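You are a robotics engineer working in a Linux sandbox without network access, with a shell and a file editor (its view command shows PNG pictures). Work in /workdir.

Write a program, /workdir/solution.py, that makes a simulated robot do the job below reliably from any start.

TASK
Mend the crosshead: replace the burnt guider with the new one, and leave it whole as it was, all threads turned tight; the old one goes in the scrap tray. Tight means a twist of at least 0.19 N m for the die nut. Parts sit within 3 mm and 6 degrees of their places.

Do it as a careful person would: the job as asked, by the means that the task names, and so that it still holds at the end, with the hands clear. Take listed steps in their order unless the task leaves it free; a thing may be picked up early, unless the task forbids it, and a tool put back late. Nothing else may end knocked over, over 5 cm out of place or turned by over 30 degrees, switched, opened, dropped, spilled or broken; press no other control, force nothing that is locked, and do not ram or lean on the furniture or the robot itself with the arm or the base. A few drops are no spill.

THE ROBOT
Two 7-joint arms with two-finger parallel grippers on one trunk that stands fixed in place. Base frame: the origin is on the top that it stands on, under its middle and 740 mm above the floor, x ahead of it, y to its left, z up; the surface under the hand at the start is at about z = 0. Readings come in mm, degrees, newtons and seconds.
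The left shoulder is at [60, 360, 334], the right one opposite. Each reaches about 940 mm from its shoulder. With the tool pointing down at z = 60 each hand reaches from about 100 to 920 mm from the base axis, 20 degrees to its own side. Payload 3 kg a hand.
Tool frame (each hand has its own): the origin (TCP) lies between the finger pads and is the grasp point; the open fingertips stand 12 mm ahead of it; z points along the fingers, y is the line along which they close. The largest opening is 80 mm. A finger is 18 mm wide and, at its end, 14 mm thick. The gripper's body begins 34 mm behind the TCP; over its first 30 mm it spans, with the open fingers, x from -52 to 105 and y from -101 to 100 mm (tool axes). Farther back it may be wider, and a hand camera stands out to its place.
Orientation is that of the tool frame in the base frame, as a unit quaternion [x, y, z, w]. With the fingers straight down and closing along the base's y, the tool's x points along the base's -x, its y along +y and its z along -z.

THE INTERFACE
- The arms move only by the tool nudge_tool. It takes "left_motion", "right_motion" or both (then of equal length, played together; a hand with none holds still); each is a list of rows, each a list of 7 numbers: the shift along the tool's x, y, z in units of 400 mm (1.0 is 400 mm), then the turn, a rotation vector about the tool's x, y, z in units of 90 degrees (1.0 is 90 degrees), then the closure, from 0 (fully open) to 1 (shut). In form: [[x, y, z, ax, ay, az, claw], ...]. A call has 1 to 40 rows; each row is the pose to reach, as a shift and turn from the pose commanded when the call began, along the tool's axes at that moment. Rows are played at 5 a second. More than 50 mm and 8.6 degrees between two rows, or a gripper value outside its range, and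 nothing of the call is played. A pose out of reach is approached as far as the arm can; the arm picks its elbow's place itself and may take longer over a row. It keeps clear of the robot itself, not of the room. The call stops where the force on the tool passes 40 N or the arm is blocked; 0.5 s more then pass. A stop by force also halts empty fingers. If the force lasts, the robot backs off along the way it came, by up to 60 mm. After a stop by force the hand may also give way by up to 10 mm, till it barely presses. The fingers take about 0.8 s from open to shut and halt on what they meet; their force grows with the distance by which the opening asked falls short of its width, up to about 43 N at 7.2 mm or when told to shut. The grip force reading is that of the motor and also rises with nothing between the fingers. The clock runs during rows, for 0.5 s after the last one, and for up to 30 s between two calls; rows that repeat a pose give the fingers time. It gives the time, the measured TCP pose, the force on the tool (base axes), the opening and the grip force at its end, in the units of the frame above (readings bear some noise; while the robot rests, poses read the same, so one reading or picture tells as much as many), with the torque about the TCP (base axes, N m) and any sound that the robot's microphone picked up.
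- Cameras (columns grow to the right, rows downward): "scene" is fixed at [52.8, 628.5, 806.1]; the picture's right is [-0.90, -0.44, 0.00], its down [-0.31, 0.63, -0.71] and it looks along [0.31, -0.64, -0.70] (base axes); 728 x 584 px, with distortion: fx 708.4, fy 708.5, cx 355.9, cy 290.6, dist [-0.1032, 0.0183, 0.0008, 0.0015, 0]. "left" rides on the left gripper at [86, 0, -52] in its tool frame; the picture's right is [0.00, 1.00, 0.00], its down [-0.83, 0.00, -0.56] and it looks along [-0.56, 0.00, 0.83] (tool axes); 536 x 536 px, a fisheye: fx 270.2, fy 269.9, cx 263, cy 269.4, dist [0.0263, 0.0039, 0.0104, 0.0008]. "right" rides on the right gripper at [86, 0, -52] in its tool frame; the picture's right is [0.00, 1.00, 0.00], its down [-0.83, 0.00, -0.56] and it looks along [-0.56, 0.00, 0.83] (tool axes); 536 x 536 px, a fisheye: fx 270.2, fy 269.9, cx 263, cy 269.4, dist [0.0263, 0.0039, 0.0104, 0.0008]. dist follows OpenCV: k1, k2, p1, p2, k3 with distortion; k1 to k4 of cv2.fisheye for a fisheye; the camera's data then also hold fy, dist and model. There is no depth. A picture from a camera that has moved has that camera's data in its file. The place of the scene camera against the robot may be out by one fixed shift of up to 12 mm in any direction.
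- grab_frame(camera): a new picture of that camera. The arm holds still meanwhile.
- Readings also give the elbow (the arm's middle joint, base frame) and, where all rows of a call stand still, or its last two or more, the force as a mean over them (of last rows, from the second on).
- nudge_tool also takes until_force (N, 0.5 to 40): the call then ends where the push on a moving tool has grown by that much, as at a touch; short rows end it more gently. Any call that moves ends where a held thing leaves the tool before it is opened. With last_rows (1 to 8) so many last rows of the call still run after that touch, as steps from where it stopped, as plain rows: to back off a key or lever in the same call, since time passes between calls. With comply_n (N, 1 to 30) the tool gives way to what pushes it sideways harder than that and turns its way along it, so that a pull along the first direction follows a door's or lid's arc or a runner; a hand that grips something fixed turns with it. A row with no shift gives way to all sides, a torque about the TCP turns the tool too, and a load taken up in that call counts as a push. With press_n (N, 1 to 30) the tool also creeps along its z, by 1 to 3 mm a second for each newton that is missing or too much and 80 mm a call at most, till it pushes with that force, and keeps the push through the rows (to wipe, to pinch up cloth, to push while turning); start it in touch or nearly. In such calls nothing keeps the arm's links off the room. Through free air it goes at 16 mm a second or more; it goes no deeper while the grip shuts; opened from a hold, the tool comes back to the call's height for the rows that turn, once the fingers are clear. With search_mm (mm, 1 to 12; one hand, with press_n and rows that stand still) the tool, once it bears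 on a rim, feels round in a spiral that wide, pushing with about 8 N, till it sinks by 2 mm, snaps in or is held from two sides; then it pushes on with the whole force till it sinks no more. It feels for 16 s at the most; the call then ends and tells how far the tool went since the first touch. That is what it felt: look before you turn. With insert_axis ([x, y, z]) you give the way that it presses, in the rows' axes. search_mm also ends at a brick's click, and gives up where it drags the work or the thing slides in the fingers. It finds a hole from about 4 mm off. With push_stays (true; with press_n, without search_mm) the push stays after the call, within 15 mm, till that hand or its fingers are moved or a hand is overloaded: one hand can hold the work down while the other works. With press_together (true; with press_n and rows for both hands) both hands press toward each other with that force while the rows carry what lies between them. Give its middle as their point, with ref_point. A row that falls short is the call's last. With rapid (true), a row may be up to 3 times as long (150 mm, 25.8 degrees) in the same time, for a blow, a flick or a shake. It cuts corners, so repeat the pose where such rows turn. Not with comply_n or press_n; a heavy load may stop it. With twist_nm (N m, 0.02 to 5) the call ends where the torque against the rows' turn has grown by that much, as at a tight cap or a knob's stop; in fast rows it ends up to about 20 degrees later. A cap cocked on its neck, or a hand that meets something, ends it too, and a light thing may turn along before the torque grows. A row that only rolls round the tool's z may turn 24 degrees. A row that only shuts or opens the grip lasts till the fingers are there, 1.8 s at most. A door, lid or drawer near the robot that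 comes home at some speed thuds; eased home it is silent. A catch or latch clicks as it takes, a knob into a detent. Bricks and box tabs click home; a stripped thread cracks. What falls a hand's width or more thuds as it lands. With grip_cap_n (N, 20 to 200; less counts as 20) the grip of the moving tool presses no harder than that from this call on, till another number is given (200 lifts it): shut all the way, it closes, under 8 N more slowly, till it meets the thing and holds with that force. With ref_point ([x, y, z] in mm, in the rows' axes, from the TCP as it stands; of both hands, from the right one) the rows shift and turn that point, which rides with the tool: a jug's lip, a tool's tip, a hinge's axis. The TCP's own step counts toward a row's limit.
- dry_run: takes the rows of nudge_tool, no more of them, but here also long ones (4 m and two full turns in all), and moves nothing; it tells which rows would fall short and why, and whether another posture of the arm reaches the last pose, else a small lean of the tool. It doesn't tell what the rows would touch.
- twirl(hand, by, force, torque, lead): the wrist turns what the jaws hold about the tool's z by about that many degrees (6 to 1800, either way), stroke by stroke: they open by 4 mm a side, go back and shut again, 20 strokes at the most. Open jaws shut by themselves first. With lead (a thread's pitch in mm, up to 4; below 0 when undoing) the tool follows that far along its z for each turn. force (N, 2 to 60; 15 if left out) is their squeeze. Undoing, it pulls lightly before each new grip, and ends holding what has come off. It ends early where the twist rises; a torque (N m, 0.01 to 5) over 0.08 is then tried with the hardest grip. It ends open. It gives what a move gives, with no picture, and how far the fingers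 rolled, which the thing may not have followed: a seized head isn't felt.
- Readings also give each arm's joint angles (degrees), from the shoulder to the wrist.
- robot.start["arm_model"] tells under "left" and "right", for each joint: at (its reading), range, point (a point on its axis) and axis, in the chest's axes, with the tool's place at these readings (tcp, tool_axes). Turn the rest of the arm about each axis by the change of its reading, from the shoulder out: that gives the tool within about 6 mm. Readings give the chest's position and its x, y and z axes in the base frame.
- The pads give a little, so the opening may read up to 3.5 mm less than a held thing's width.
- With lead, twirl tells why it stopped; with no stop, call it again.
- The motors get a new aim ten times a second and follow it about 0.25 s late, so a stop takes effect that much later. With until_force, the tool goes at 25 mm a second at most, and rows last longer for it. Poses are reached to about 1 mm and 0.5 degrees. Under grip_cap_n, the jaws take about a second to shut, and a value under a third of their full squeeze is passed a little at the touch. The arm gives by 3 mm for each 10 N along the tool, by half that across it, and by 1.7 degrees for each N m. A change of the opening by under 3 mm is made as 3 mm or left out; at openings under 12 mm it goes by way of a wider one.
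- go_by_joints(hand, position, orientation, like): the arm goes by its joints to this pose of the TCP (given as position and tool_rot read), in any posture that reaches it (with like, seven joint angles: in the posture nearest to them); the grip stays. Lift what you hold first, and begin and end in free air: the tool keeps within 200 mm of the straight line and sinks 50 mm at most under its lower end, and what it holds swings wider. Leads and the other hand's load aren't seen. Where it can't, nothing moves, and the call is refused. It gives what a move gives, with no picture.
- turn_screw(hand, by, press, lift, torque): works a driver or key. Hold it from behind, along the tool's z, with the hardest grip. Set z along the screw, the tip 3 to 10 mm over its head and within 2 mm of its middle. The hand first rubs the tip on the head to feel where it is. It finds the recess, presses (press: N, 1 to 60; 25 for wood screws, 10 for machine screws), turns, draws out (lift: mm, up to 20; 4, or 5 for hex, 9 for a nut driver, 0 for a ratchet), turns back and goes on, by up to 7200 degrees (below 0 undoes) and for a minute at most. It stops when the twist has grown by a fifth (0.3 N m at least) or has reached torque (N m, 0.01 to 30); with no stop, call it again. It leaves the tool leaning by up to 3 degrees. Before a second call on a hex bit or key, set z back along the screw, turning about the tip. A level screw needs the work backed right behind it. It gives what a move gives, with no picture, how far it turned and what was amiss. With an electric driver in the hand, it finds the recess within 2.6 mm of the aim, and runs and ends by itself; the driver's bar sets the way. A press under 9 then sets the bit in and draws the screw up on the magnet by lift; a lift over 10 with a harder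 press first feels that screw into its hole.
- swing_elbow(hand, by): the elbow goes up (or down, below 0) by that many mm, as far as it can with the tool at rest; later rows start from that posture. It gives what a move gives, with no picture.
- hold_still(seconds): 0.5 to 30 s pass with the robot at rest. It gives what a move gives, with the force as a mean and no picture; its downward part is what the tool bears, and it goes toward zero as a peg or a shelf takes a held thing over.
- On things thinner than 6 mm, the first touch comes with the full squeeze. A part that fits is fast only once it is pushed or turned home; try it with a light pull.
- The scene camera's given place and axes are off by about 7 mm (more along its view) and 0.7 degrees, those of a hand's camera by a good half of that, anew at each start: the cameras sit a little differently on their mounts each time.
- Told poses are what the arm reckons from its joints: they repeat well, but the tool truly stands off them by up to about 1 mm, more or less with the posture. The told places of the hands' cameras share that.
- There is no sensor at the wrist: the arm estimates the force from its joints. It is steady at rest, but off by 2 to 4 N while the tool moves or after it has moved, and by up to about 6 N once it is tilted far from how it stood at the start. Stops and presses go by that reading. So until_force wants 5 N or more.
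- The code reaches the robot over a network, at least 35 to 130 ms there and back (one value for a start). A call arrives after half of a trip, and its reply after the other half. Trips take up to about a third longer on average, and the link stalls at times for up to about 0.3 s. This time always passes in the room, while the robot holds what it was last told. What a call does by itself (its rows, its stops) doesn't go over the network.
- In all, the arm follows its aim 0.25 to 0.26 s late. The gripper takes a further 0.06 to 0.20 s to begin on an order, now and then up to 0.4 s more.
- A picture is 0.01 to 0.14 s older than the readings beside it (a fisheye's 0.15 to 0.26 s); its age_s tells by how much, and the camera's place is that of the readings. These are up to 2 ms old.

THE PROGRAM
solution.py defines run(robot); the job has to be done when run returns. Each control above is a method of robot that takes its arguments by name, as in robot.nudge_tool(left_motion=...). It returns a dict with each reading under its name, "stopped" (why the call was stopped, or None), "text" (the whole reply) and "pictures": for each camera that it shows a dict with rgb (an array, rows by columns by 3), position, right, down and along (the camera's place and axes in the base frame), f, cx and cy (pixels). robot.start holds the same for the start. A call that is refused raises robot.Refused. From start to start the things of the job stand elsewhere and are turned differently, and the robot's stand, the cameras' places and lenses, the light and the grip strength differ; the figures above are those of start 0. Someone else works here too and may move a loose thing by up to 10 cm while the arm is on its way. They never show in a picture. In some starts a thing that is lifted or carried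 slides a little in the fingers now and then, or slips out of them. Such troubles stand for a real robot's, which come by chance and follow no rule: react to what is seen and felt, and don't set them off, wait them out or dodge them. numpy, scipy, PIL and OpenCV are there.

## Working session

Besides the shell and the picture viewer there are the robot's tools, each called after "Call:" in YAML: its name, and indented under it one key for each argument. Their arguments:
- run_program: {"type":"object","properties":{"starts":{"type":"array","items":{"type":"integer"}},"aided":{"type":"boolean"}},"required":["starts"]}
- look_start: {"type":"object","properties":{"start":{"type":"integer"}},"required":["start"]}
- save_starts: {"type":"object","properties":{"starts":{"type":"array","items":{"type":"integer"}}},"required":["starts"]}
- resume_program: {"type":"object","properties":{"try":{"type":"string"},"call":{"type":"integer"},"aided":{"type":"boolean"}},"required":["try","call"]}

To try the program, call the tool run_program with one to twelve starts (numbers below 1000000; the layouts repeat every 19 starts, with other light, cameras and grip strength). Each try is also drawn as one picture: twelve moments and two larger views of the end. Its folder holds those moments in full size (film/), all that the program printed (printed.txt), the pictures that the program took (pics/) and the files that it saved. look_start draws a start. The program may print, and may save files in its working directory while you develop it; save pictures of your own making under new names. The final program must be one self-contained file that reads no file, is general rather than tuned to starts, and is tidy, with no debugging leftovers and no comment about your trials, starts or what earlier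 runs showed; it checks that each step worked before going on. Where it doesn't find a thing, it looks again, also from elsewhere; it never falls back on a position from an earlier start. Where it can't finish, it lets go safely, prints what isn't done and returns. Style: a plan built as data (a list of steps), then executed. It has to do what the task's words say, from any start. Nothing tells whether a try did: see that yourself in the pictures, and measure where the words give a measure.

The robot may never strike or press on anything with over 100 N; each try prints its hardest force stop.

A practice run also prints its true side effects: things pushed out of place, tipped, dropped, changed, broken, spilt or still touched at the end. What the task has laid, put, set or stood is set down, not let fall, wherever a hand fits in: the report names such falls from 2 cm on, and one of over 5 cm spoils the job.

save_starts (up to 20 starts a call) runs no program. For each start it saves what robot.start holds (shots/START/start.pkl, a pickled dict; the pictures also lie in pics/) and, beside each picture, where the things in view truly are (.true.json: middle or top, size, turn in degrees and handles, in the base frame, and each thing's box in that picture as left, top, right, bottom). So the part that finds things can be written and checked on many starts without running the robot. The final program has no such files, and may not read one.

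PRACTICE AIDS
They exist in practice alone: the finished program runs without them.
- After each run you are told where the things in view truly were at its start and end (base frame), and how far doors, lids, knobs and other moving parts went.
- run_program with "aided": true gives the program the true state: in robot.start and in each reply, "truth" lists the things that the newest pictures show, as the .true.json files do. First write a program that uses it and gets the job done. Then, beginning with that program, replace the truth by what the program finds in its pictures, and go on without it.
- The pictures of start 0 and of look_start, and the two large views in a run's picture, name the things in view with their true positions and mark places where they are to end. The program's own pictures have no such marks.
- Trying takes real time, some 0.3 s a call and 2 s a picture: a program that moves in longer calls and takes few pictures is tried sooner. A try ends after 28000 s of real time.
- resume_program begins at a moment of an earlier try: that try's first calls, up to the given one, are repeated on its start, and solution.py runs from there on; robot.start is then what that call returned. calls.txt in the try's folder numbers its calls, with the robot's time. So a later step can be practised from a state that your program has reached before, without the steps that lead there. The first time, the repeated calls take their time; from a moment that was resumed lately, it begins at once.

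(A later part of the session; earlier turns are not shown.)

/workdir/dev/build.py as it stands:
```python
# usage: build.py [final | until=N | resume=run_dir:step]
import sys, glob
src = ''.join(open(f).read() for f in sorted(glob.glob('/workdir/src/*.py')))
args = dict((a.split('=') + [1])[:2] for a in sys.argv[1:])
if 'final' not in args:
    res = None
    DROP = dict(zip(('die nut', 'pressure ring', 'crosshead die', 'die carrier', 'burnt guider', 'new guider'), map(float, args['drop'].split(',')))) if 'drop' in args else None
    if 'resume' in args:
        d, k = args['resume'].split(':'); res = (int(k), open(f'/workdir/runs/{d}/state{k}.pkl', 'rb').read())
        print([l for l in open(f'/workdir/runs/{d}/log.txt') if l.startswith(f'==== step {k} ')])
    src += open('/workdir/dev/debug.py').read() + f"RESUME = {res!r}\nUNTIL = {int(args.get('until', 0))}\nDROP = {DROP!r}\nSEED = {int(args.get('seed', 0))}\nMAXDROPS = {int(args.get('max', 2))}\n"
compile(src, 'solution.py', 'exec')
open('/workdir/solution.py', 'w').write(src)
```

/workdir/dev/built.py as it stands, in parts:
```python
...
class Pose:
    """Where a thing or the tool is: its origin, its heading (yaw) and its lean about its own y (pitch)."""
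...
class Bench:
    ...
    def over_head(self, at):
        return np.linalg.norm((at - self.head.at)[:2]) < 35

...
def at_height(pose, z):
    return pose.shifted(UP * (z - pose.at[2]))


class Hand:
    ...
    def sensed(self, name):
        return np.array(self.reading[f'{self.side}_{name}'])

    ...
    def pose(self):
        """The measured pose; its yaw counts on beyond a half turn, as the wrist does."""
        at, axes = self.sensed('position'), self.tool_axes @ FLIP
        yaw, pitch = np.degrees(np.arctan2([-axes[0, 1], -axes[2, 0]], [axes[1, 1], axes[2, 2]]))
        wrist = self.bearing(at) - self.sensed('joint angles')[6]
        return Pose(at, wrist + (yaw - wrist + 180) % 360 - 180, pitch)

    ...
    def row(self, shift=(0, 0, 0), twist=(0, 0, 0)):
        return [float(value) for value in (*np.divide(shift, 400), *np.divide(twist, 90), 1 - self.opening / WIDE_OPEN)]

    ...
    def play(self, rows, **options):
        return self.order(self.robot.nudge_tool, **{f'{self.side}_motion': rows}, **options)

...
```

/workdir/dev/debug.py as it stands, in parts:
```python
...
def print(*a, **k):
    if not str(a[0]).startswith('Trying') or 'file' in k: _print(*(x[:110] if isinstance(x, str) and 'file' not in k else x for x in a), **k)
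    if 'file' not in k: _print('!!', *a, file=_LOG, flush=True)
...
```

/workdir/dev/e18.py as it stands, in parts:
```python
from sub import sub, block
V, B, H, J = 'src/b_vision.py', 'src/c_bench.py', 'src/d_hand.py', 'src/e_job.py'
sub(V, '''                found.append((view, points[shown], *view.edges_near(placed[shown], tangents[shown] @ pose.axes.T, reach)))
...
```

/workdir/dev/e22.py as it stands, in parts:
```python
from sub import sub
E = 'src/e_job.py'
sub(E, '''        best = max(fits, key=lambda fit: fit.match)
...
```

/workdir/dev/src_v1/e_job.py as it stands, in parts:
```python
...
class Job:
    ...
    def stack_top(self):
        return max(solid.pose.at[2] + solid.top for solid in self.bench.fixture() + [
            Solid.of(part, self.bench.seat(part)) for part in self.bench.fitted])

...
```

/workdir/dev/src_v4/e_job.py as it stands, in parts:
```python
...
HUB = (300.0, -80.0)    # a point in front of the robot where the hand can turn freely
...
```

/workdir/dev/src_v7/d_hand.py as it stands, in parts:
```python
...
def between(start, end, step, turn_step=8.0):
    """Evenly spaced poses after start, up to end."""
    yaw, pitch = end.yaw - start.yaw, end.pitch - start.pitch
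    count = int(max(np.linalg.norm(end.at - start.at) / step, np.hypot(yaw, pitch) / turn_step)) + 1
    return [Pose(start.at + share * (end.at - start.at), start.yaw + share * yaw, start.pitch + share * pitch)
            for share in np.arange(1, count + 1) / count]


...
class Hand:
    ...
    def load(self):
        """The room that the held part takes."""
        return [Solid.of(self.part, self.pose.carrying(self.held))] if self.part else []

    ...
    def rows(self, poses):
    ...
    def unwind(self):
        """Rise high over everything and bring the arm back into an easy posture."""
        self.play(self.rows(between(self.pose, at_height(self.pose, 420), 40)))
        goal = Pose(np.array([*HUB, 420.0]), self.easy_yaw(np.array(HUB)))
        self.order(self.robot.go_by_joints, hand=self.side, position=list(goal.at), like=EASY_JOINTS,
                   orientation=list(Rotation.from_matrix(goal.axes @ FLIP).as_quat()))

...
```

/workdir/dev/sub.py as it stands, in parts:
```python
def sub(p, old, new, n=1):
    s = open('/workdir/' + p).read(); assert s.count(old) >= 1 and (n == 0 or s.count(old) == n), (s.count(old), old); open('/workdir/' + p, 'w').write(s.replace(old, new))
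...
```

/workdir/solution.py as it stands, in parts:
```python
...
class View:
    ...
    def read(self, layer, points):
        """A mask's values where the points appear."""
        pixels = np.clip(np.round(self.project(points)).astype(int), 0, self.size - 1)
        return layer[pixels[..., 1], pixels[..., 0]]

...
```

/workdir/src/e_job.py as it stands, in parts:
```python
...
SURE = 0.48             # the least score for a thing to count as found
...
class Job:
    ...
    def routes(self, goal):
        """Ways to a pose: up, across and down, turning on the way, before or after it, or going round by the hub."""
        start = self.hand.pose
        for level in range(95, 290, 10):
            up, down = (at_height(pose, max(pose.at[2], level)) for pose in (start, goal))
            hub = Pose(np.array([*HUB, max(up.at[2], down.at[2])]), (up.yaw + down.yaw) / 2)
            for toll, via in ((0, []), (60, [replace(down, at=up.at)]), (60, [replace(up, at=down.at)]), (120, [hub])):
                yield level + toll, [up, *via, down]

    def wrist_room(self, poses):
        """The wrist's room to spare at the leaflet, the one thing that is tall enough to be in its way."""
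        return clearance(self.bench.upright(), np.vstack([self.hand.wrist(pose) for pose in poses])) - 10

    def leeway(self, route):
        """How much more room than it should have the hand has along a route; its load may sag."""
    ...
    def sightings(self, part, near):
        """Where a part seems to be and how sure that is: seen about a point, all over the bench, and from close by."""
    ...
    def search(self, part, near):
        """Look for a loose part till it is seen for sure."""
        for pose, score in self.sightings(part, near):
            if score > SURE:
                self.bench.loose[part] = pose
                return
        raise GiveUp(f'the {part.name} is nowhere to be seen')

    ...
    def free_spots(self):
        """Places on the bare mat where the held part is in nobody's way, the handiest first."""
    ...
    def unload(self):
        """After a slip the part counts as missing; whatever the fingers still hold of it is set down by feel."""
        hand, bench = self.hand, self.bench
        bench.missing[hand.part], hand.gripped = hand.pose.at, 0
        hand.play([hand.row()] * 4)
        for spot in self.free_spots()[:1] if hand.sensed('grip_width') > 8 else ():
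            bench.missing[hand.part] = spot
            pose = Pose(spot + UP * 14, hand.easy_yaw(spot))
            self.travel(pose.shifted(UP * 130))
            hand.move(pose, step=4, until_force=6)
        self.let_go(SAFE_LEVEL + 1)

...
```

```bash
cd /workdir && cp -r src dev/src_v8 && cd dev && python - <<'E'
from sub import *
sub('src/e_job.py', '''        """After a slip the part counts as missing; whatever the fingers still hold of it is set down by feel."""
        hand, bench = self.hand, self.bench
        bench.missing[hand.part], hand.gripped = hand.pose.at, 0
        hand.play([hand.row()] * 4)
        for spot in self.free_spots()[:1] if hand.sensed('grip_width') > 8 else ():
''', '''        """After a slip the part counts as missing; whatever the fingers still hold of it is set down by feel.

        Low over the crosshead they just open, as they may have closed on the part below.
        """
        hand, bench = self.hand, self.bench
        bench.missing[hand.part], hand.gripped = hand.pose.at, 0
        hand.play([hand.row()] * 4)
        at_stack = bench.over_head(hand.pose.at) and hand.pose.at[2] < bench.stack_top() + 16
        for spot in self.free_spots()[:1] if hand.sensed('grip_width') > 8 and not at_stack else ():
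''')
sub('src/e_job.py', '''        """Ways to a pose: up, across and down, turning on the way, before or after it, or going round by the hub."""
        start = self.hand.pose
        for level in range(95, 290, 10):
            up, down = (at_height(pose, max(pose.at[2], level)) for pose in (start, goal))
            hub = Pose(np.array([*HUB, max(up.at[2], down.at[2])]), (up.yaw + down.yaw) / 2)
            for toll, via in ((0, []), (60, [replace(down, at=up.at)]), (60, [replace(up, at=down.at)]), (120, [hub])):
                yield level + toll, [up, *via, down]
''', '''        """Ways to a pose: up, across and down, turning on the way, before or after it, or going round by the hub.

        A leaning hand may also straighten up as it rises.
        """
        start = self.hand.pose
        for level in range(95, 290, 10):
            up, down = (at_height(pose, max(pose.at[2], level)) for pose in (start, goal))
            hub = Pose(np.array([*HUB, max(up.at[2], down.at[2])]), (up.yaw + down.yaw) / 2)
            for toll, via in ((0, []), (60, [replace(down, at=up.at)]), (60, [replace(up, at=down.at)]), (120, [hub])):
                yield level + toll, [up, *via, down]
            if abs(start.pitch) > 20:
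                yield level + 45, [replace(up, pitch=0), down]
''')
E
grep -n "def leeway" -A10 /workdir/src/e_job.py
```

```text
97:    def leeway(self, route):
98-        """How much more room than it should have the hand has along a route; its load may sag."""
99-        hand = self.hand
100-        poses = route[:1] + [pose for start, end in zip(route, route[1:]) for pose in between(start, end, 25, 15)]
101-        swept = np.vstack([hand.body(pose) for pose in poses])
102-        spare = swept[:, 2].min() - SAFE_LEVEL
103-        if hand.part:
104-            swept = np.vstack([swept, *(hand.cargo(pose) - UP * SAG for pose in poses)])
105-        return min(spare, clearance(self.bench.solids(), swept) - 10, self.wrist_room(poses))
106-
107-    def travel(self, goal):
```

```bash
cd /workdir/dev && python - <<'E'
from sub import *
sub('src/e_job.py', '''or going round by the hub.

        A leaning hand may also straighten up as it rises.
        """
''', '''or going round by the hub."""
''')
sub('src/e_job.py', '''            if abs(start.pitch) > 20:
                yield level + 45, [replace(up, pitch=0), down]
''', '')
sub('src/e_job.py', '''        """Look for a loose part till it is seen for sure."""
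        for pose, score in self.sightings(part, near):
            if score > SURE:
                self.bench.loose[part] = pose
                return
''', '''        """Look for a loose part till it is seen for sure, if need be once more from an easy posture."""
        for _ in range(2):
            for pose, score in self.sightings(part, near):
                if score > SURE:
                    self.bench.loose[part] = pose
                    return
            self.hand.unwind()
''')
sub('src/d_hand.py', '''        self.play(self.rows(between(self.pose, at_height(self.pose, 420), 40)))
''', '''        self.play(self.rows(between(self.pose, replace(at_height(self.pose, 420), pitch=0), 40)))
''')
E
cd /workdir && diff -r dev/src_v8 src; mkdir -p runs/x791 && cp runs/056_start791/log.txt runs/x791/ && python - <<'E'
import pickle
s=pickle.load(open('/workdir/runs/056_start791/state8.pkl','rb'))
del s['loose']['die carrier']; s['opening']=80.0
pickle.dump(s,open('/workdir/runs/x791/state8.pkl','wb')); print(s)
E
python dev/build.py resume=x791:8; sed -n 210,220p runs/056_start791/calls.txt | cut -c1-150
```

```text
diff -r dev/src_v8/d_hand.py src/d_hand.py
173c173
<         self.play(self.rows(between(self.pose, at_height(self.pose, 420), 40)))
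---
>         self.play(self.rows(between(self.pose, replace(at_height(self.pose, 420), pitch=0), 40)))
diff -r dev/src_v8/e_job.py src/e_job.py
276,280c276,282
<         """Look for a loose part till it is seen for sure."""
<         for pose, score in self.sightings(part, near):
<             if score > SURE:
<                 self.bench.loose[part] = pose
<                 return
---
>         """Look for a loose part till it is seen for sure, if need be once more from an easy posture."""
>         for _ in range(2):
>             for pose, score in self.sightings(part, near):
>                 if score > SURE:
>                     self.bench.loose[part] = pose
>                     return
>             self.hand.unwind()
673c675,678
<         """After a slip the part counts as missing; whatever the fingers still hold of it is set down by feel."""
---
>         """After a slip the part counts as missing; whatever the fingers still hold of it is set down by feel.
> 
>         Low over the crosshead they just open, as they may have closed on the part below.
>         """
677c682,683
<         for spot in self.free_spots()[:1] if hand.sensed('grip_width') > 8 else ():
---
>         at_stack = bench.over_head(hand.pose.at) and hand.pose.at[2] < bench.stack_top() + 16
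>         for spot in self.free_spots()[:1] if hand.sensed('grip_width') > 8 and not at_stack else ():
{'head': (array([255.9577399 , 200.44226322,   0.        ]), np.float64(-0.038055398769581306), 0.0), 'tray': (array([339.65460293, -29.55875389,   0.        ]), np.float64(-69.98183019660286), 0.0), 'holder': (array([206.66711553,  -3.97175258,   0.        ]), np.float64(-90.19433937771392), 0.0), 'leaflet': (array([487.09115348, 168.04188907,   0.        ]), -10.0, 0.0), 'fitted': ['new guider'], 'loose': {'die nut': (array([414.86554534, 215.12459335,   0.        ]), np.float64(150.3436689100663), np.float64(0.0)), 'pressure ring': (array([361.4338371 , 114.16431369,   0.        ]), np.float64(-7.579304580844197e-08), 0), 'crosshead die': (array([129.82915336,  20.00657504,   0.        ]), np.float64(150.2000548476222), np.float64(0.0)), 'burnt guider': (array([338.52468643, -28.85207835,   4.        ]), np.float64(60.257427857334505), np.float64(0.0))}, 'tight': False, 'part': None, 'held': None, 'mount': array([-0.31374356, -3.48995841,  2.82911809,  0.40061975,  0.0320821 ,
       -0.21336895]), 'opening': 80.0, 'gripped': array(17.)}
['==== step 8 fit the die carrier (after call 202, t 407.1)\n']
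210 421.6 s nudge_tool
211 422.8 s dry_run
212 422.9 s dry_run
213 424.5 s dry_run
214 428.8 s nudge_tool
215 430.1 s nudge_tool
216 431.3 s nudge_tool
217 432.2 s nudge_tool
218 433.1 s dry_run
219 433.2 s dry_run
220 433.2 s dry_run
```

Call:
resume_program:
  try: "056_start791"
  call: 217
  aided: true

```text
start 791: the program ran to its end; ended at 836 s after 265 calls; force stops 0; side effects: none; picture: runs/057_start791/film.png
truly, at the start (base frame, mm): new guider middle [186.0, 153.0, 25.0], turned 48.0 degrees; crosshead die middle [255.0, 200.0, 130.0], turned -90.0 degrees; pressure ring middle [255.0, 200.0, 139.0], turned -90.0 degrees; die nut middle [255.0, 200.0, 115.0], turned -90.0 degrees; scrap top [330.0, -11.0, 4.0], turned -66.0 degrees; leaflet middle [579.0, 154.0, 133.0], turned -100.0 degrees; scrap tray middle [330.0, -11.0, 18.0], turned -66.0 degrees
truly, at the end (base frame, mm): new guider middle [255.0, 200.0, 99.0], turned 109.0 degrees; crosshead die middle [256.0, 199.0, 130.0], turned -88.0 degrees; pressure ring middle [256.0, 199.0, 139.0], turned -177.0 degrees; die nut middle [255.0, 200.0, 115.0], turned -93.0 degrees; burnt guider middle [338.0, -30.0, 29.0], turned -150.0 degrees; scrap top [339.0, -29.0, 4.0], turned -70.0 degrees; scrap tray middle [339.0, -29.0, 18.0], turned -70.0 degrees; leaflet middle [579.0, 154.0, 133.0], turned -100.0 degrees
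The crosshead is mended.
cpu 78 calls 265 pics 30
```

```bash
cd /workdir && python dev/build.py final && cp solution.py dev/final_c.py && awk 'length>120{print FILENAME": "FNR}' solution.py; wc -l solution.py; python - <<'E'
import builtins,dis,types,ast,re
src=open('/workdir/solution.py').read()
ns={}
exec(compile(src,'solution.py','exec'),ns)
def names(co):
    for i in dis.get_instructions(co):
        if i.opname=='LOAD_GLOBAL': yield i.argval
    for c in co.co_consts:
        if isinstance(c,types.CodeType): yield from names(c)
print('undefined',{n for n in names(compile(src,'s','exec')) if n not in ns and not hasattr(builtins,n)})
t=ast.parse(src)
defs=[n.name for n in ast.walk(t) if isinstance(n,(ast.FunctionDef,ast.ClassDef))]+[k for k in ns if not k.startswith('__')]
print('unused',{d for d in defs if len(re.findall(r'\b'+d+r'\b',src))<2})
E
grep -n "truth\|open(\|pickle\|debug" solution.py; sed -n 1,245p solution.py
```

```text
1697 solution.py
undefined set()
unused {'run'}
"""Mend the crosshead: take it apart, swap the burnt guider for the new one, and build it up again.

The hand camera is calibrated on the crosshead itself. Every part is a turned shape whose outline is
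fitted to the pictures: on the bench, in the fingers and on its seat. A height map of the bench keeps
the hand clear of everything. Lengths are in mm, angles in degrees, forces in N.
"""
from dataclasses import dataclass, replace
from itertools import chain

import cv2
import numpy as np
from scipy.spatial.transform import Rotation

UP = np.array([0.0, 0.0, 1.0])


class Trouble(Exception):
    """A step went wrong in a way that another attempt may put right."""


class Dropped(Trouble):
    """The held part has left the fingers."""


class Blocked(Trouble):
    """The hand has met something where there should be room."""


class Unreachable(Trouble):
    """The arm cannot get where it should go."""


class GiveUp(Exception):
    """The job cannot be finished."""


def turn(axis, degrees):
    """Rotation matrix about one of the axes 'x', 'y', 'z'."""
    c, s = np.cos(np.radians(degrees)), np.sin(np.radians(degrees))
    return np.array({'x': [[1, 0, 0], [0, c, -s], [0, s, c]],
                     'y': [[c, 0, s], [0, 1, 0], [-s, 0, c]],
                     'z': [[c, -s, 0], [s, c, 0], [0, 0, 1]]}[axis])


def grid(*axes):
    """All combinations of the given coordinates, one point a row."""
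    return np.stack(np.meshgrid(*axes, indexing='ij'), -1).reshape(-1, len(axes)).astype(float)


def circle(radius, z, count, centre=(0.0, 0.0)):
    """Points on a level circle, and the tangents there."""
    angle = np.linspace(0, 2 * np.pi, count, endpoint=False)
    c, s = np.cos(angle), np.sin(angle)
    return np.c_[centre[0] + radius * c, centre[1] + radius * s, np.full(count, z)], np.c_[-s, c, 0 * c]


def line(start, end, spacing):
    """Points along a straight edge, and the tangents there."""
    start, span = np.array(start, float), np.subtract(end, start)
    count = max(1, int(np.linalg.norm(span) / spacing))
    share = (np.arange(count) + 0.5) / count
    return start + share[:, None] * span, np.tile(span / np.linalg.norm(span), (count, 1))


@dataclass(frozen=True, eq=False)
class Pose:
    """Where a thing or the tool is: its origin, its heading (yaw) and its lean about its own y (pitch)."""
    at: np.ndarray
    yaw: float = 0.0
    pitch: float = 0.0

    @property
    def axes(self):
        return turn('z', self.yaw) @ turn('y', self.pitch)

    @property
    def axis(self):
        return self.axes[:, 2]

    @property
    def lies(self):
        return bool(abs(self.axis[2]) < 0.7)

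    def shifted(self, by):
        return replace(self, at=self.at + by)

    def moved(self, x, y, z=0.0):
        """Shifted along its own axes."""
        return replace(self, at=self.to_base([x, y, z]))

    def to_base(self, points):
        return np.asarray(points) @ self.axes.T + self.at

    def to_own(self, points):
        return (np.asarray(points) - self.at) @ self.axes

    def carrying(self, held):
        """The pose of a turned part that has the pose `held` in this frame; held with a yaw, its axis is along y."""
        return Pose(self.to_base(held.at), self.yaw + held.yaw, held.pitch + (0 if held.yaw else self.pitch))


# ---------------------------------------------------------------------------------------------- shapes

class Turned:
    """A turned shape, given by its section: corners (radius, height, mark).

    The mark is 1 where a rim shows, and 2 for a shoulder that shows only against the background.
    """
    CELL = 0.25

    def __init__(self, section):
        section = np.array(section, float)
        self.corners = section[:, :2]
        self.rims, self.shoulders = self.corners[section[:, 2] == 1], np.flatnonzero(section[:, 2] == 2)
        self.radius, self.height = self.corners.max(0)
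        self.flat_top = bool(self.corners[self.corners[:, 1] > self.height - 1, 0].max() > 7)
        solid = np.zeros((int(self.height / self.CELL) + 8, int(self.radius / self.CELL) + 8), np.uint8)
        cv2.fillPoly(solid, [np.round(self.corners / self.CELL + [0, 4]).astype(np.int32)], 1)
        self.solid = cv2.erode(solid, np.ones((5, 5), np.uint8)) > 0
        self.hull = np.vstack([circle(r, z, 16)[0] for r, z in self.corners if r > 0])

    def contains(self, points):
        row = np.clip(points[..., 2] / self.CELL + 4.5, 0, self.solid.shape[0] - 1).astype(int)
        column = np.minimum(np.hypot(points[..., 0], points[..., 1]) / self.CELL + 0.5, self.solid.shape[1] - 1)
        return self.solid[row, column.astype(int)]

    def hides(self, points, eye):
        """Which of the points (in the shape's frame) the shape covers for this eye."""
        sight = eye - points
        sight /= np.linalg.norm(sight, axis=1)[:, None]
        along = ((UP * self.height / 2 - points) * sight).sum(1)
        span = np.hypot(self.radius, self.height / 2)
        steps = np.maximum(along[:, None] + np.arange(-span, span, 1.5), 0)
        return self.contains(points[:, None] + steps[..., None] * sight[:, None]).any(1)

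    def outline(self, eye):
        """Rims and side contours, covered or not."""
        pieces = [circle(r, z, int(np.clip(2.5 * r, 10, 56))) for r, z in self.rims]
        for index in self.shoulders:
            points, tangents = circle(*self.corners[index], 24)
            sight = np.c_[np.cross(eye - points, tangents)[:, 2], eye[2] - points[:, 2]]
            below, above = (sight @ [up, -out] > 0 for out, up in np.diff(self.corners[index - 1:index + 2], axis=0))
            pieces.append((points[below != above], tangents[below != above]))
        distance, bearing = np.hypot(eye[0], eye[1]) + 1e-6, np.arctan2(eye[1], eye[0])
        for (r0, z0), (r1, z1) in zip(self.corners, self.corners[1:]):
            grazing = (r0 + (r1 - r0) / (z1 - z0) * (eye[2] - z0)) / distance if z1 - z0 > 3 else 1
            if abs(grazing) < 1:
                for side in (bearing - np.arccos(grazing), bearing + np.arccos(grazing)):
                    out = np.array([np.cos(side), np.sin(side), 0])
                    pieces.append(line(r0 * out + z0 * UP, r1 * out + z1 * UP, 2.0))
        return pieces

    def edges(self, eye):
        """Points and tangents of the edges that show to this eye (in the shape's frame)."""
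        points, tangents = (np.vstack(column) for column in zip(*self.outline(eye)))
        shown = ~self.hides(points, eye)
        return points[shown], tangents[shown]


class Slab:
    """A box seen from above: the lower edges of the sides that face the eye, and the upper edges of the others."""

    def __init__(self, length, width, top, upper_only=False):
        self.half, self.top, self.upper_only = np.array([length, width]) / 2, top, upper_only

    def outline(self, eye):
        pieces = []
        for across, side in ((0, -1), (0, 1), (1, -1), (1, 1)):
            ends = np.zeros((2, 3))
            ends[:, across] = side * self.half[across]
            ends[:, 1 - across] = np.array([-1, 1]) * (self.half[1 - across] - 8)
            ends[:, 2] = 0 if side * eye[across] > self.half[across] and not self.upper_only else self.top
            pieces.append(line(*ends, 5.0))
        return pieces

    def edges(self, eye):
        return tuple(np.vstack(column) for column in zip(*self.outline(eye)))


class Mounted(Turned):
    """The crosshead's turned body together with the bolted plate that it stands on."""

    def outline(self, eye):
        return super().outline(eye) + PLATE.outline(eye) + [circle(7.3, 13.6, 16, bolt) for bolt in BOLTS]


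@dataclass(frozen=True)
class Part:
    """A part of the crosshead."""
    name: str
    shape: Turned
    seat: float         # how high over the bench its foot is when it has been fitted
    tips_at: float      # how far above its foot the fingertips end
    brass: bool = False
    reversible: bool = False

    @property
    def width(self):
        return 2 * self.shape.radius

    def middle(self, pose):
        return pose.to_base(UP * self.shape.height / 2)

    def posed(self, middle, yaw, pitch):
        return Pose(middle, yaw, pitch).moved(0, 0, -self.shape.height / 2)

    def both_ways(self, pose):
        """The pose and, if the part lies, the same with its ends swapped."""
        return [pose, self.posed(self.middle(pose), pose.yaw + 180, 180 - pose.pitch)] if pose.lies else [pose]


GUIDER = Turned([(0, 0, 0), (5.8, 0, 1), (5.8, 10, 0), (8.2, 10, 1), (9, 11.5, 0), (9, 30, 2), (2.4, 50, 1),
                 (0, 50, 0)])
BODY_SIDE = [(0, 12, 0), (42, 12, 0), (42, 70, 0), (40, 72, 0), (21, 72, 0)]

NUT = Part('die nut', Turned([(21.5, 0, 1), (26, 0, 1), (26, 71, 1), (25, 72, 0), (12, 72, 1), (12, 65, 0),
                              (21.5, 65, 0)]), seat=87, tips_at=38)
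RING = Part('pressure ring', Turned([(8.5, 0, 0), (19, 0, 1), (19, 10.7, 1), (8.5, 11, 1)]),
            seat=133, tips_at=1, reversible=True)
DIE = Part('crosshead die', Turned([(7, 0, 1), (13, 0, 1), (13, 20, 1), (7.6, 20, 0), (7.6, 34, 1), (1.2, 34, 1),
                                    (1.2, 20, 0)]), seat=113, tips_at=10.5)
CARRIER = Part('die carrier', Turned([(10, 0, 1), (13.7, 0, 1), (13.7, 5, 0), (19, 5, 1), (19, 35.5, 1), (13.3, 36, 1),
                                      (13.3, 28, 0), (10, 28, 1)]), seat=85, tips_at=18.5)
BURNT = Part('burnt guider', GUIDER, seat=74, tips_at=20)
NEW = Part('new guider', GUIDER, seat=74, tips_at=20, brass=True)

NUT_TIGHT, NUT_GROOVE, STUB_TOP = 79.0, 65.7, 90.0
WHOLE_HEAD = Mounted(BODY_SIDE + [(21, 79, 0), (26, 79, 0), (26, 150, 1), (25, 151, 0), (12, 151, 1), (12, 144, 0),
                                  (7.6, 144, 0), (7.6, 147, 1), (1.2, 147, 1), (0, 147, 0)])
BARE_HEAD = Mounted(BODY_SIDE + [(21, 90, 1), (14.2, 90, 1), (14.2, 84, 0), (6.1, 84, 1), (6.1, 74, 0), (0, 74, 0)])

PLATE = Slab(119.4, 149.6, 11.5)
BOLTS = grid((-45, 45), (-60, 60))
TRAY, TRAY_FLOOR = Slab(120, 100, 35), 4
HOLDER = Slab(84, 44, 20, upper_only=True)
LEAFLET_DEPTH, LEAFLET_WIDTH, LEAFLET_HEIGHT, LEAFLET_LEAN = 150, 420, 265, 34
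BERTHS = (35, 15, 0)    # the room that is kept at the leaflet's sides: as a rule, and at a pinch
ROBOT_FEET = [((30, 360), 115, 30), ((30, -360), 115, 30), ((50, 360), 85, 330), ((50, -360), 85, 330),
              ((-10, 0), 55, 330)]
WORK_MIDDLE, WORK_EXTENT = (350, 0), (330, 440)
SAFE_LEVEL = 80         # nothing loose on the bench is as tall as this


# -------------------------------------------------------------------------------------------- pictures
```

Call:
run_program:
  starts: [950,951,952,953,954,955,956,957,958,959,960,961]

```text
start 950: the program ran to its end; ended at 461 s after 288 calls; force stops 0; side effects: none; picture: runs/058_start950/film.png
truly, at the start (base frame, mm): new guider middle [219.0, 127.0, 25.0], turned 142.0 degrees; crosshead die middle [305.0, 150.0, 130.0], turned -90.0 degrees; pressure ring middle [305.0, 150.0, 139.0], turned -90.0 degrees; die nut middle [305.0, 150.0, 115.0], turned -90.0 degrees; scrap top [362.0, -37.0, 4.0], turned 131.0 degrees; leaflet middle [614.0, 115.0, 133.0], turned -91.0 degrees; scrap tray middle [362.0, -37.0, 18.0], turned 131.0 degrees
truly, at the end (base frame, mm): new guider middle [305.0, 150.0, 99.0], turned -128.0 degrees; crosshead die middle [305.0, 149.0, 130.0], turned -91.0 degrees; pressure ring middle [305.0, 149.0, 139.0], turned -90.0 degrees; die nut middle [305.0, 150.0, 115.0], turned -102.0 degrees; burnt guider middle [363.0, -38.0, 29.0], turned -120.0 degrees; scrap top [362.0, -37.0, 4.0], turned 131.0 degrees; scrap tray middle [362.0, -37.0, 18.0], turned 131.0 degrees; leaflet middle [614.0, 115.0, 133.0], turned -91.0 degrees
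The crosshead is mended.

start 951: the program ran to its end; ended at 535 s after 310 calls; force stops 0; side effects: none; picture: runs/058_start951/film.png
truly, at the start (base frame, mm): new guider middle [302.0, 85.0, 9.0], turned -82.0 degrees; crosshead die middle [205.0, 150.0, 130.0], turned -90.0 degrees; pressure ring middle [205.0, 150.0, 139.0], turned -90.0 degrees; die nut middle [205.0, 150.0, 115.0], turned -90.0 degrees; scrap top [284.0, -112.0, 4.0], turned -93.0 degrees; leaflet middle [459.0, 51.0, 133.0], turned -88.0 degrees
truly, at the end (base frame, mm): new guider middle [205.0, 150.0, 99.0], turned 123.0 degrees; crosshead die middle [204.0, 149.0, 130.0], turned -68.0 degrees; pressure ring middle [204.0, 149.0, 139.0], turned -89.0 degrees; die nut middle [205.0, 150.0, 115.0], turned -96.0 degrees; burnt guider middle [285.0, -113.0, 29.0], turned -61.0 degrees; scrap top [284.0, -112.0, 4.0], turned -93.0 degrees; leaflet middle [459.0, 51.0, 133.0], turned -88.0 degrees; scrap tray middle [284.0, -112.0, 18.0], turned -93.0 degrees
The crosshead is mended.

start 952: the program ran to its end; ended at 514 s after 324 calls; force stops 0; side effects: none; picture: runs/058_start952/film.png
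truly, at the start (base frame, mm): new guider middle [260.0, 37.0, 25.0], turned -115.0 degrees; crosshead die middle [255.0, 150.0, 130.0], turned -90.0 degrees; pressure ring middle [255.0, 150.0, 139.0], turned -90.0 degrees; die nut middle [255.0, 150.0, 115.0], turned -90.0 degrees; scrap top [328.0, -117.0, 4.0], turned -88.0 degrees; leaflet middle [535.0, 230.0, 133.0], turned -97.0 degrees; scrap tray middle [328.0, -117.0, 18.0], turned -88.0 degrees
truly, at the end (base frame, mm): new guider middle [255.0, 150.0, 99.0], turned -99.0 degrees; crosshead die middle [256.0, 149.0, 130.0], turned -89.0 degrees; pressure ring middle [256.0, 149.0, 139.0], turned 166.0 degrees; die nut middle [255.0, 150.0, 115.0], turned 13.0 degrees; burnt guider middle [330.0, -119.0, 29.0], turned -105.0 degrees; scrap top [328.0, -117.0, 4.0], turned -88.0 degrees; leaflet middle [535.0, 230.0, 133.0], turned -97.0 degrees; scrap tray middle [328.0, -117.0, 18.0], turned -88.0 degrees
The crosshead is mended.

start 953: the program ran to its end; ended at 557 s after 325 calls; force stops 0; side effects: none; picture: runs/058_start953/film.png
truly, at the start (base frame, mm): new guider middle [155.0, -38.0, 25.0], turned 104.0 degrees; crosshead die middle [255.0, 50.0, 130.0], turned -90.0 degrees; pressure ring middle [255.0, 50.0, 139.0], turned -90.0 degrees; die nut middle [255.0, 50.0, 115.0], turned -90.0 degrees; scrap top [311.0, -203.0, 4.0], turned 82.0 degrees; leaflet middle [552.0, 125.0, 133.0], turned -83.0 degrees
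truly, at the end (base frame, mm): crosshead die middle [255.0, 50.0, 130.0], turned -44.0 degrees; pressure ring middle [255.0, 51.0, 139.0], turned -86.0 degrees; die nut middle [255.0, 50.0, 115.0], turned -88.0 degrees; burnt guider middle [312.0, -204.0, 29.0], turned -59.0 degrees; scrap top [311.0, -203.0, 4.0], turned 82.0 degrees; leaflet middle [552.0, 125.0, 133.0], turned -83.0 degrees; scrap tray middle [311.0, -203.0, 18.0], turned 82.0 degrees
Trying again: the fingers have not closed on the part.
Trying again: the crosshead die is not where it was.
The crosshead is mended.

start 954: the program ran to its end; ended at 720 s after 397 calls; force stops 1, the hardest at 40 N; side effects: none; picture: runs/058_start954/film.png
truly, at the start (base frame, mm): new guider middle [329.0, -267.0, 25.0], turned -64.0 degrees; crosshead die middle [305.0, 0.0, 130.0], turned -90.0 degrees; pressure ring middle [305.0, 0.0, 139.0], turned -90.0 degrees; die nut middle [305.0, 0.0, 115.0], turned -90.0 degrees; scrap top [369.0, -164.0, 4.0], turned -172.0 degrees; leaflet middle [584.0, -3.0, 133.0], turned -86.0 degrees; scrap tray middle [369.0, -164.0, 18.0], turned -172.0 degrees
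truly, at the end (base frame, mm): new guider middle [305.0, 0.0, 99.0], turned 117.0 degrees; crosshead die middle [305.0, 0.0, 130.0], turned 172.0 degrees; pressure ring middle [305.0, 0.0, 139.0], turned -85.0 degrees; die nut middle [305.0, 0.0, 115.0], turned -97.0 degrees; burnt guider middle [366.0, -166.0, 29.0], turned -120.0 degrees; scrap top [369.0, -164.0, 4.0], turned -172.0 degrees; scrap tray middle [369.0, -164.0, 18.0], turned -172.0 degrees; leaflet middle [584.0, -3.0, 133.0], turned -86.0 degrees
Trying again: the crosshead die has slipped from the fingers.
Trying again: the hand met something on its way down to the crosshead die.
Trying again: the hand met something on its way down to the crosshead die.
Trying again: the crosshead die cannot be brought to its seat as it is held.
The crosshead is mended.

start 955: the program ran to its end; ended at 487 s after 290 calls; force stops 0; side effects: none; picture: runs/058_start955/film.png
truly, at the start (base frame, mm): new guider middle [301.0, 36.0, 25.0], turned -127.0 degrees; crosshead die middle [305.0, 150.0, 130.0], turned -90.0 degrees; pressure ring middle [305.0, 150.0, 139.0], turned -90.0 degrees; die nut middle [305.0, 150.0, 115.0], turned -90.0 degrees; scrap top [364.0, -88.0, 4.0], turned -112.0 degrees; leaflet middle [509.0, 241.0, 133.0], turned -81.0 degrees; scrap tray middle [364.0, -88.0, 18.0], turned -112.0 degrees
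truly, at the end (base frame, mm): crosshead die middle [306.0, 149.0, 130.0], turned -89.0 degrees; pressure ring middle [306.0, 149.0, 139.0], turned -90.0 degrees; die nut middle [305.0, 150.0, 115.0], turned -89.0 degrees; burnt guider middle [365.0, -89.0, 29.0], turned -75.0 degrees; scrap top [364.0, -88.0, 4.0], turned -112.0 degrees; leaflet middle [509.0, 241.0, 133.0], turned -81.0 degrees; scrap tray middle [364.0, -88.0, 18.0], turned -112.0 degrees
The crosshead is mended.

start 956: the program ran to its end; ended at 538 s after 322 calls; force stops 0; side effects: none; picture: runs/058_start956/film.png
truly, at the start (base frame, mm): new guider middle [270.0, -140.0, 25.0], turned 21.0 degrees; crosshead die middle [255.0, 100.0, 130.0], turned -90.0 degrees; pressure ring middle [255.0, 100.0, 139.0], turned -90.0 degrees; die nut middle [255.0, 100.0, 115.0], turned -90.0 degrees; scrap top [358.0, -43.0, 4.0], turned -158.0 degrees; leaflet middle [591.0, 107.0, 133.0], turned -87.0 degrees; scrap tray middle [358.0, -43.0, 18.0], turned -158.0 degrees
truly, at the end (base frame, mm): new guider middle [255.0, 100.0, 99.0], turned -24.0 degrees; crosshead die middle [255.0, 99.0, 130.0], turned 81.0 degrees; pressure ring middle [255.0, 98.0, 139.0], turned -74.0 degrees; die nut middle [255.0, 100.0, 115.0], turned -105.0 degrees; burnt guider middle [357.0, -44.0, 29.0], turned -122.0 degrees; scrap top [358.0, -43.0, 4.0], turned -158.0 degrees; scrap tray middle [358.0, -43.0, 18.0], turned -158.0 degrees; leaflet middle [591.0, 107.0, 133.0], turned -87.0 degrees
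Trying again: the crosshead die has slipped from the fingers.
The crosshead is mended.

start 957: the program ran to its end; ended at 516 s after 341 calls; force stops 0; side effects: none; picture: runs/058_start957/film.png
truly, at the start (base frame, mm): new guider middle [193.0, 61.0, 25.0], turned 117.0 degrees; crosshead die middle [205.0, 150.0, 130.0], turned -90.0 degrees; die nut middle [205.0, 150.0, 115.0], turned -90.0 degrees; scrap top [300.0, -116.0, 4.0], turned -59.0 degrees; leaflet middle [416.0, 261.0, 133.0], turned -73.0 degrees
truly, at the end (base frame, mm): crosshead die middle [205.0, 149.0, 130.0], turned -89.0 degrees; pressure ring middle [206.0, 149.0, 139.0], turned -90.0 degrees; die nut middle [205.0, 150.0, 115.0], turned -97.0 degrees; burnt guider middle [299.0, -118.0, 29.0], turned -150.0 degrees; scrap top [300.0, -116.0, 4.0], turned -59.0 degrees; leaflet middle [416.0, 261.0, 133.0], turned -73.0 degrees; scrap tray middle [300.0, -116.0, 18.0], turned -59.0 degrees
The crosshead is mended.

start 958: the program ran to its end; ended at 528 s after 327 calls; force stops 0; side effects: none; picture: runs/058_start958/film.png
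truly, at the start (base frame, mm): new guider middle [358.0, -66.0, 25.0], turned -134.0 degrees; crosshead die middle [305.0, 50.0, 130.0], turned -90.0 degrees; pressure ring middle [305.0, 50.0, 139.0], turned -90.0 degrees; die nut middle [305.0, 50.0, 115.0], turned -90.0 degrees; scrap top [349.0, -205.0, 4.0], turned -89.0 degrees; scrap tray middle [349.0, -205.0, 18.0], turned -89.0 degrees; leaflet middle [620.0, 38.0, 133.0], turned -78.0 degrees
truly, at the end (base frame, mm): new guider middle [305.0, 50.0, 99.0], turned -114.0 degrees; crosshead die middle [306.0, 49.0, 130.0], turned -89.0 degrees; pressure ring middle [306.0, 49.0, 139.0], turned -90.0 degrees; die nut middle [305.0, 50.0, 115.0], turned -82.0 degrees; burnt guider middle [349.0, -206.0, 29.0], turned -161.0 degrees; scrap top [349.0, -205.0, 4.0], turned -89.0 degrees; leaflet middle [620.0, 38.0, 133.0], turned -78.0 degrees; scrap tray middle [349.0, -205.0, 18.0], turned -89.0 degrees
Trying again: the burnt guider has slipped from the fingers.
Trying again: the new guider has slipped from the fingers.
The crosshead is mended.

start 959: the program ran to its end; ended at 567 s after 351 calls; force stops 0; side effects: none; picture: runs/058_start959/film.png
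truly, at the start (base frame, mm): new guider middle [343.0, 72.0, 25.0], turned -161.0 degrees; crosshead die middle [255.0, 200.0, 130.0], turned -90.0 degrees; pressure ring middle [255.0, 200.0, 139.0], turned -90.0 degrees; die nut middle [255.0, 200.0, 115.0], turned -90.0 degrees; scrap top [89.0, 122.0, 4.0], turned 12.0 degrees; leaflet middle [545.0, 186.0, 133.0], turned -107.0 degrees
truly, at the end (base frame, mm): new guider middle [255.0, 200.0, 99.0], turned -162.0 degrees; crosshead die middle [255.0, 200.0, 130.0], turned 111.0 degrees; pressure ring middle [255.0, 199.0, 139.0], turned -90.0 degrees; die nut middle [255.0, 200.0, 115.0], turned -93.0 degrees; burnt guider middle [88.0, 121.0, 29.0], turned -120.0 degrees; scrap top [89.0, 122.0, 4.0], turned 12.0 degrees; scrap tray middle [89.0, 122.0, 18.0], turned 12.0 degrees; leaflet middle [545.0, 186.0, 133.0], turned -107.0 degrees
Trying again: the fingers have not closed on the part.
Trying again: the die carrier is not where it was.
The crosshead is mended.

start 960: the program ran to its end; ended at 483 s after 290 calls; force stops 0; side effects: none; picture: runs/058_start960/film.png
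truly, at the start (base frame, mm): new guider middle [453.0, 121.0, 25.0], turned 0.0 degrees; crosshead die middle [305.0, 150.0, 130.0], turned -90.0 degrees; pressure ring middle [305.0, 150.0, 139.0], turned -90.0 degrees; die nut middle [305.0, 150.0, 115.0], turned -90.0 degrees; scrap top [415.0, -111.0, 4.0], turned 102.0 degrees; leaflet middle [626.0, 35.0, 133.0], turned -95.0 degrees; scrap tray middle [415.0, -111.0, 18.0], turned 102.0 degrees
truly, at the end (base frame, mm): new guider middle [305.0, 150.0, 99.0], turned -15.0 degrees; crosshead die middle [305.0, 149.0, 130.0], turned -90.0 degrees; pressure ring middle [306.0, 149.0, 139.0], turned -74.0 degrees; die nut middle [305.0, 150.0, 115.0], turned -105.0 degrees; burnt guider middle [415.0, -112.0, 29.0], turned -150.0 degrees; scrap top [415.0, -111.0, 4.0], turned 102.0 degrees; leaflet middle [626.0, 35.0, 133.0], turned -95.0 degrees; scrap tray middle [415.0, -111.0, 18.0], turned 102.0 degrees
The crosshead is mended.

start 961: the program ran to its end; ended at 481 s after 292 calls; force stops 0; side effects: none; picture: runs/058_start961/film.png
truly, at the start (base frame, mm): new guider middle [359.0, -11.0, 9.0], turned 1.0 degrees; crosshead die middle [305.0, 100.0, 130.0], turned -90.0 degrees; pressure ring middle [305.0, 100.0, 139.0], turned -90.0 degrees; die nut middle [305.0, 100.0, 115.0], turned -90.0 degrees; scrap top [172.0, -68.0, 4.0], turned -85.0 degrees; leaflet middle [629.0, 16.0, 133.0], turned -93.0 degrees
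truly, at the end (base frame, mm): new guider middle [305.0, 100.0, 99.0], turned 39.0 degrees; crosshead die middle [305.0, 100.0, 130.0], turned -86.0 degrees; pressure ring middle [306.0, 99.0, 139.0], turned -87.0 degrees; die nut middle [305.0, 100.0, 115.0], turned -96.0 degrees; burnt guider middle [173.0, -70.0, 29.0], turned -45.0 degrees; scrap top [172.0, -68.0, 4.0], turned -85.0 degrees; scrap tray middle [172.0, -68.0, 18.0], turned -85.0 degrees; leaflet middle [629.0, 16.0, 133.0], turned -93.0 degrees
The crosshead is mended.
```

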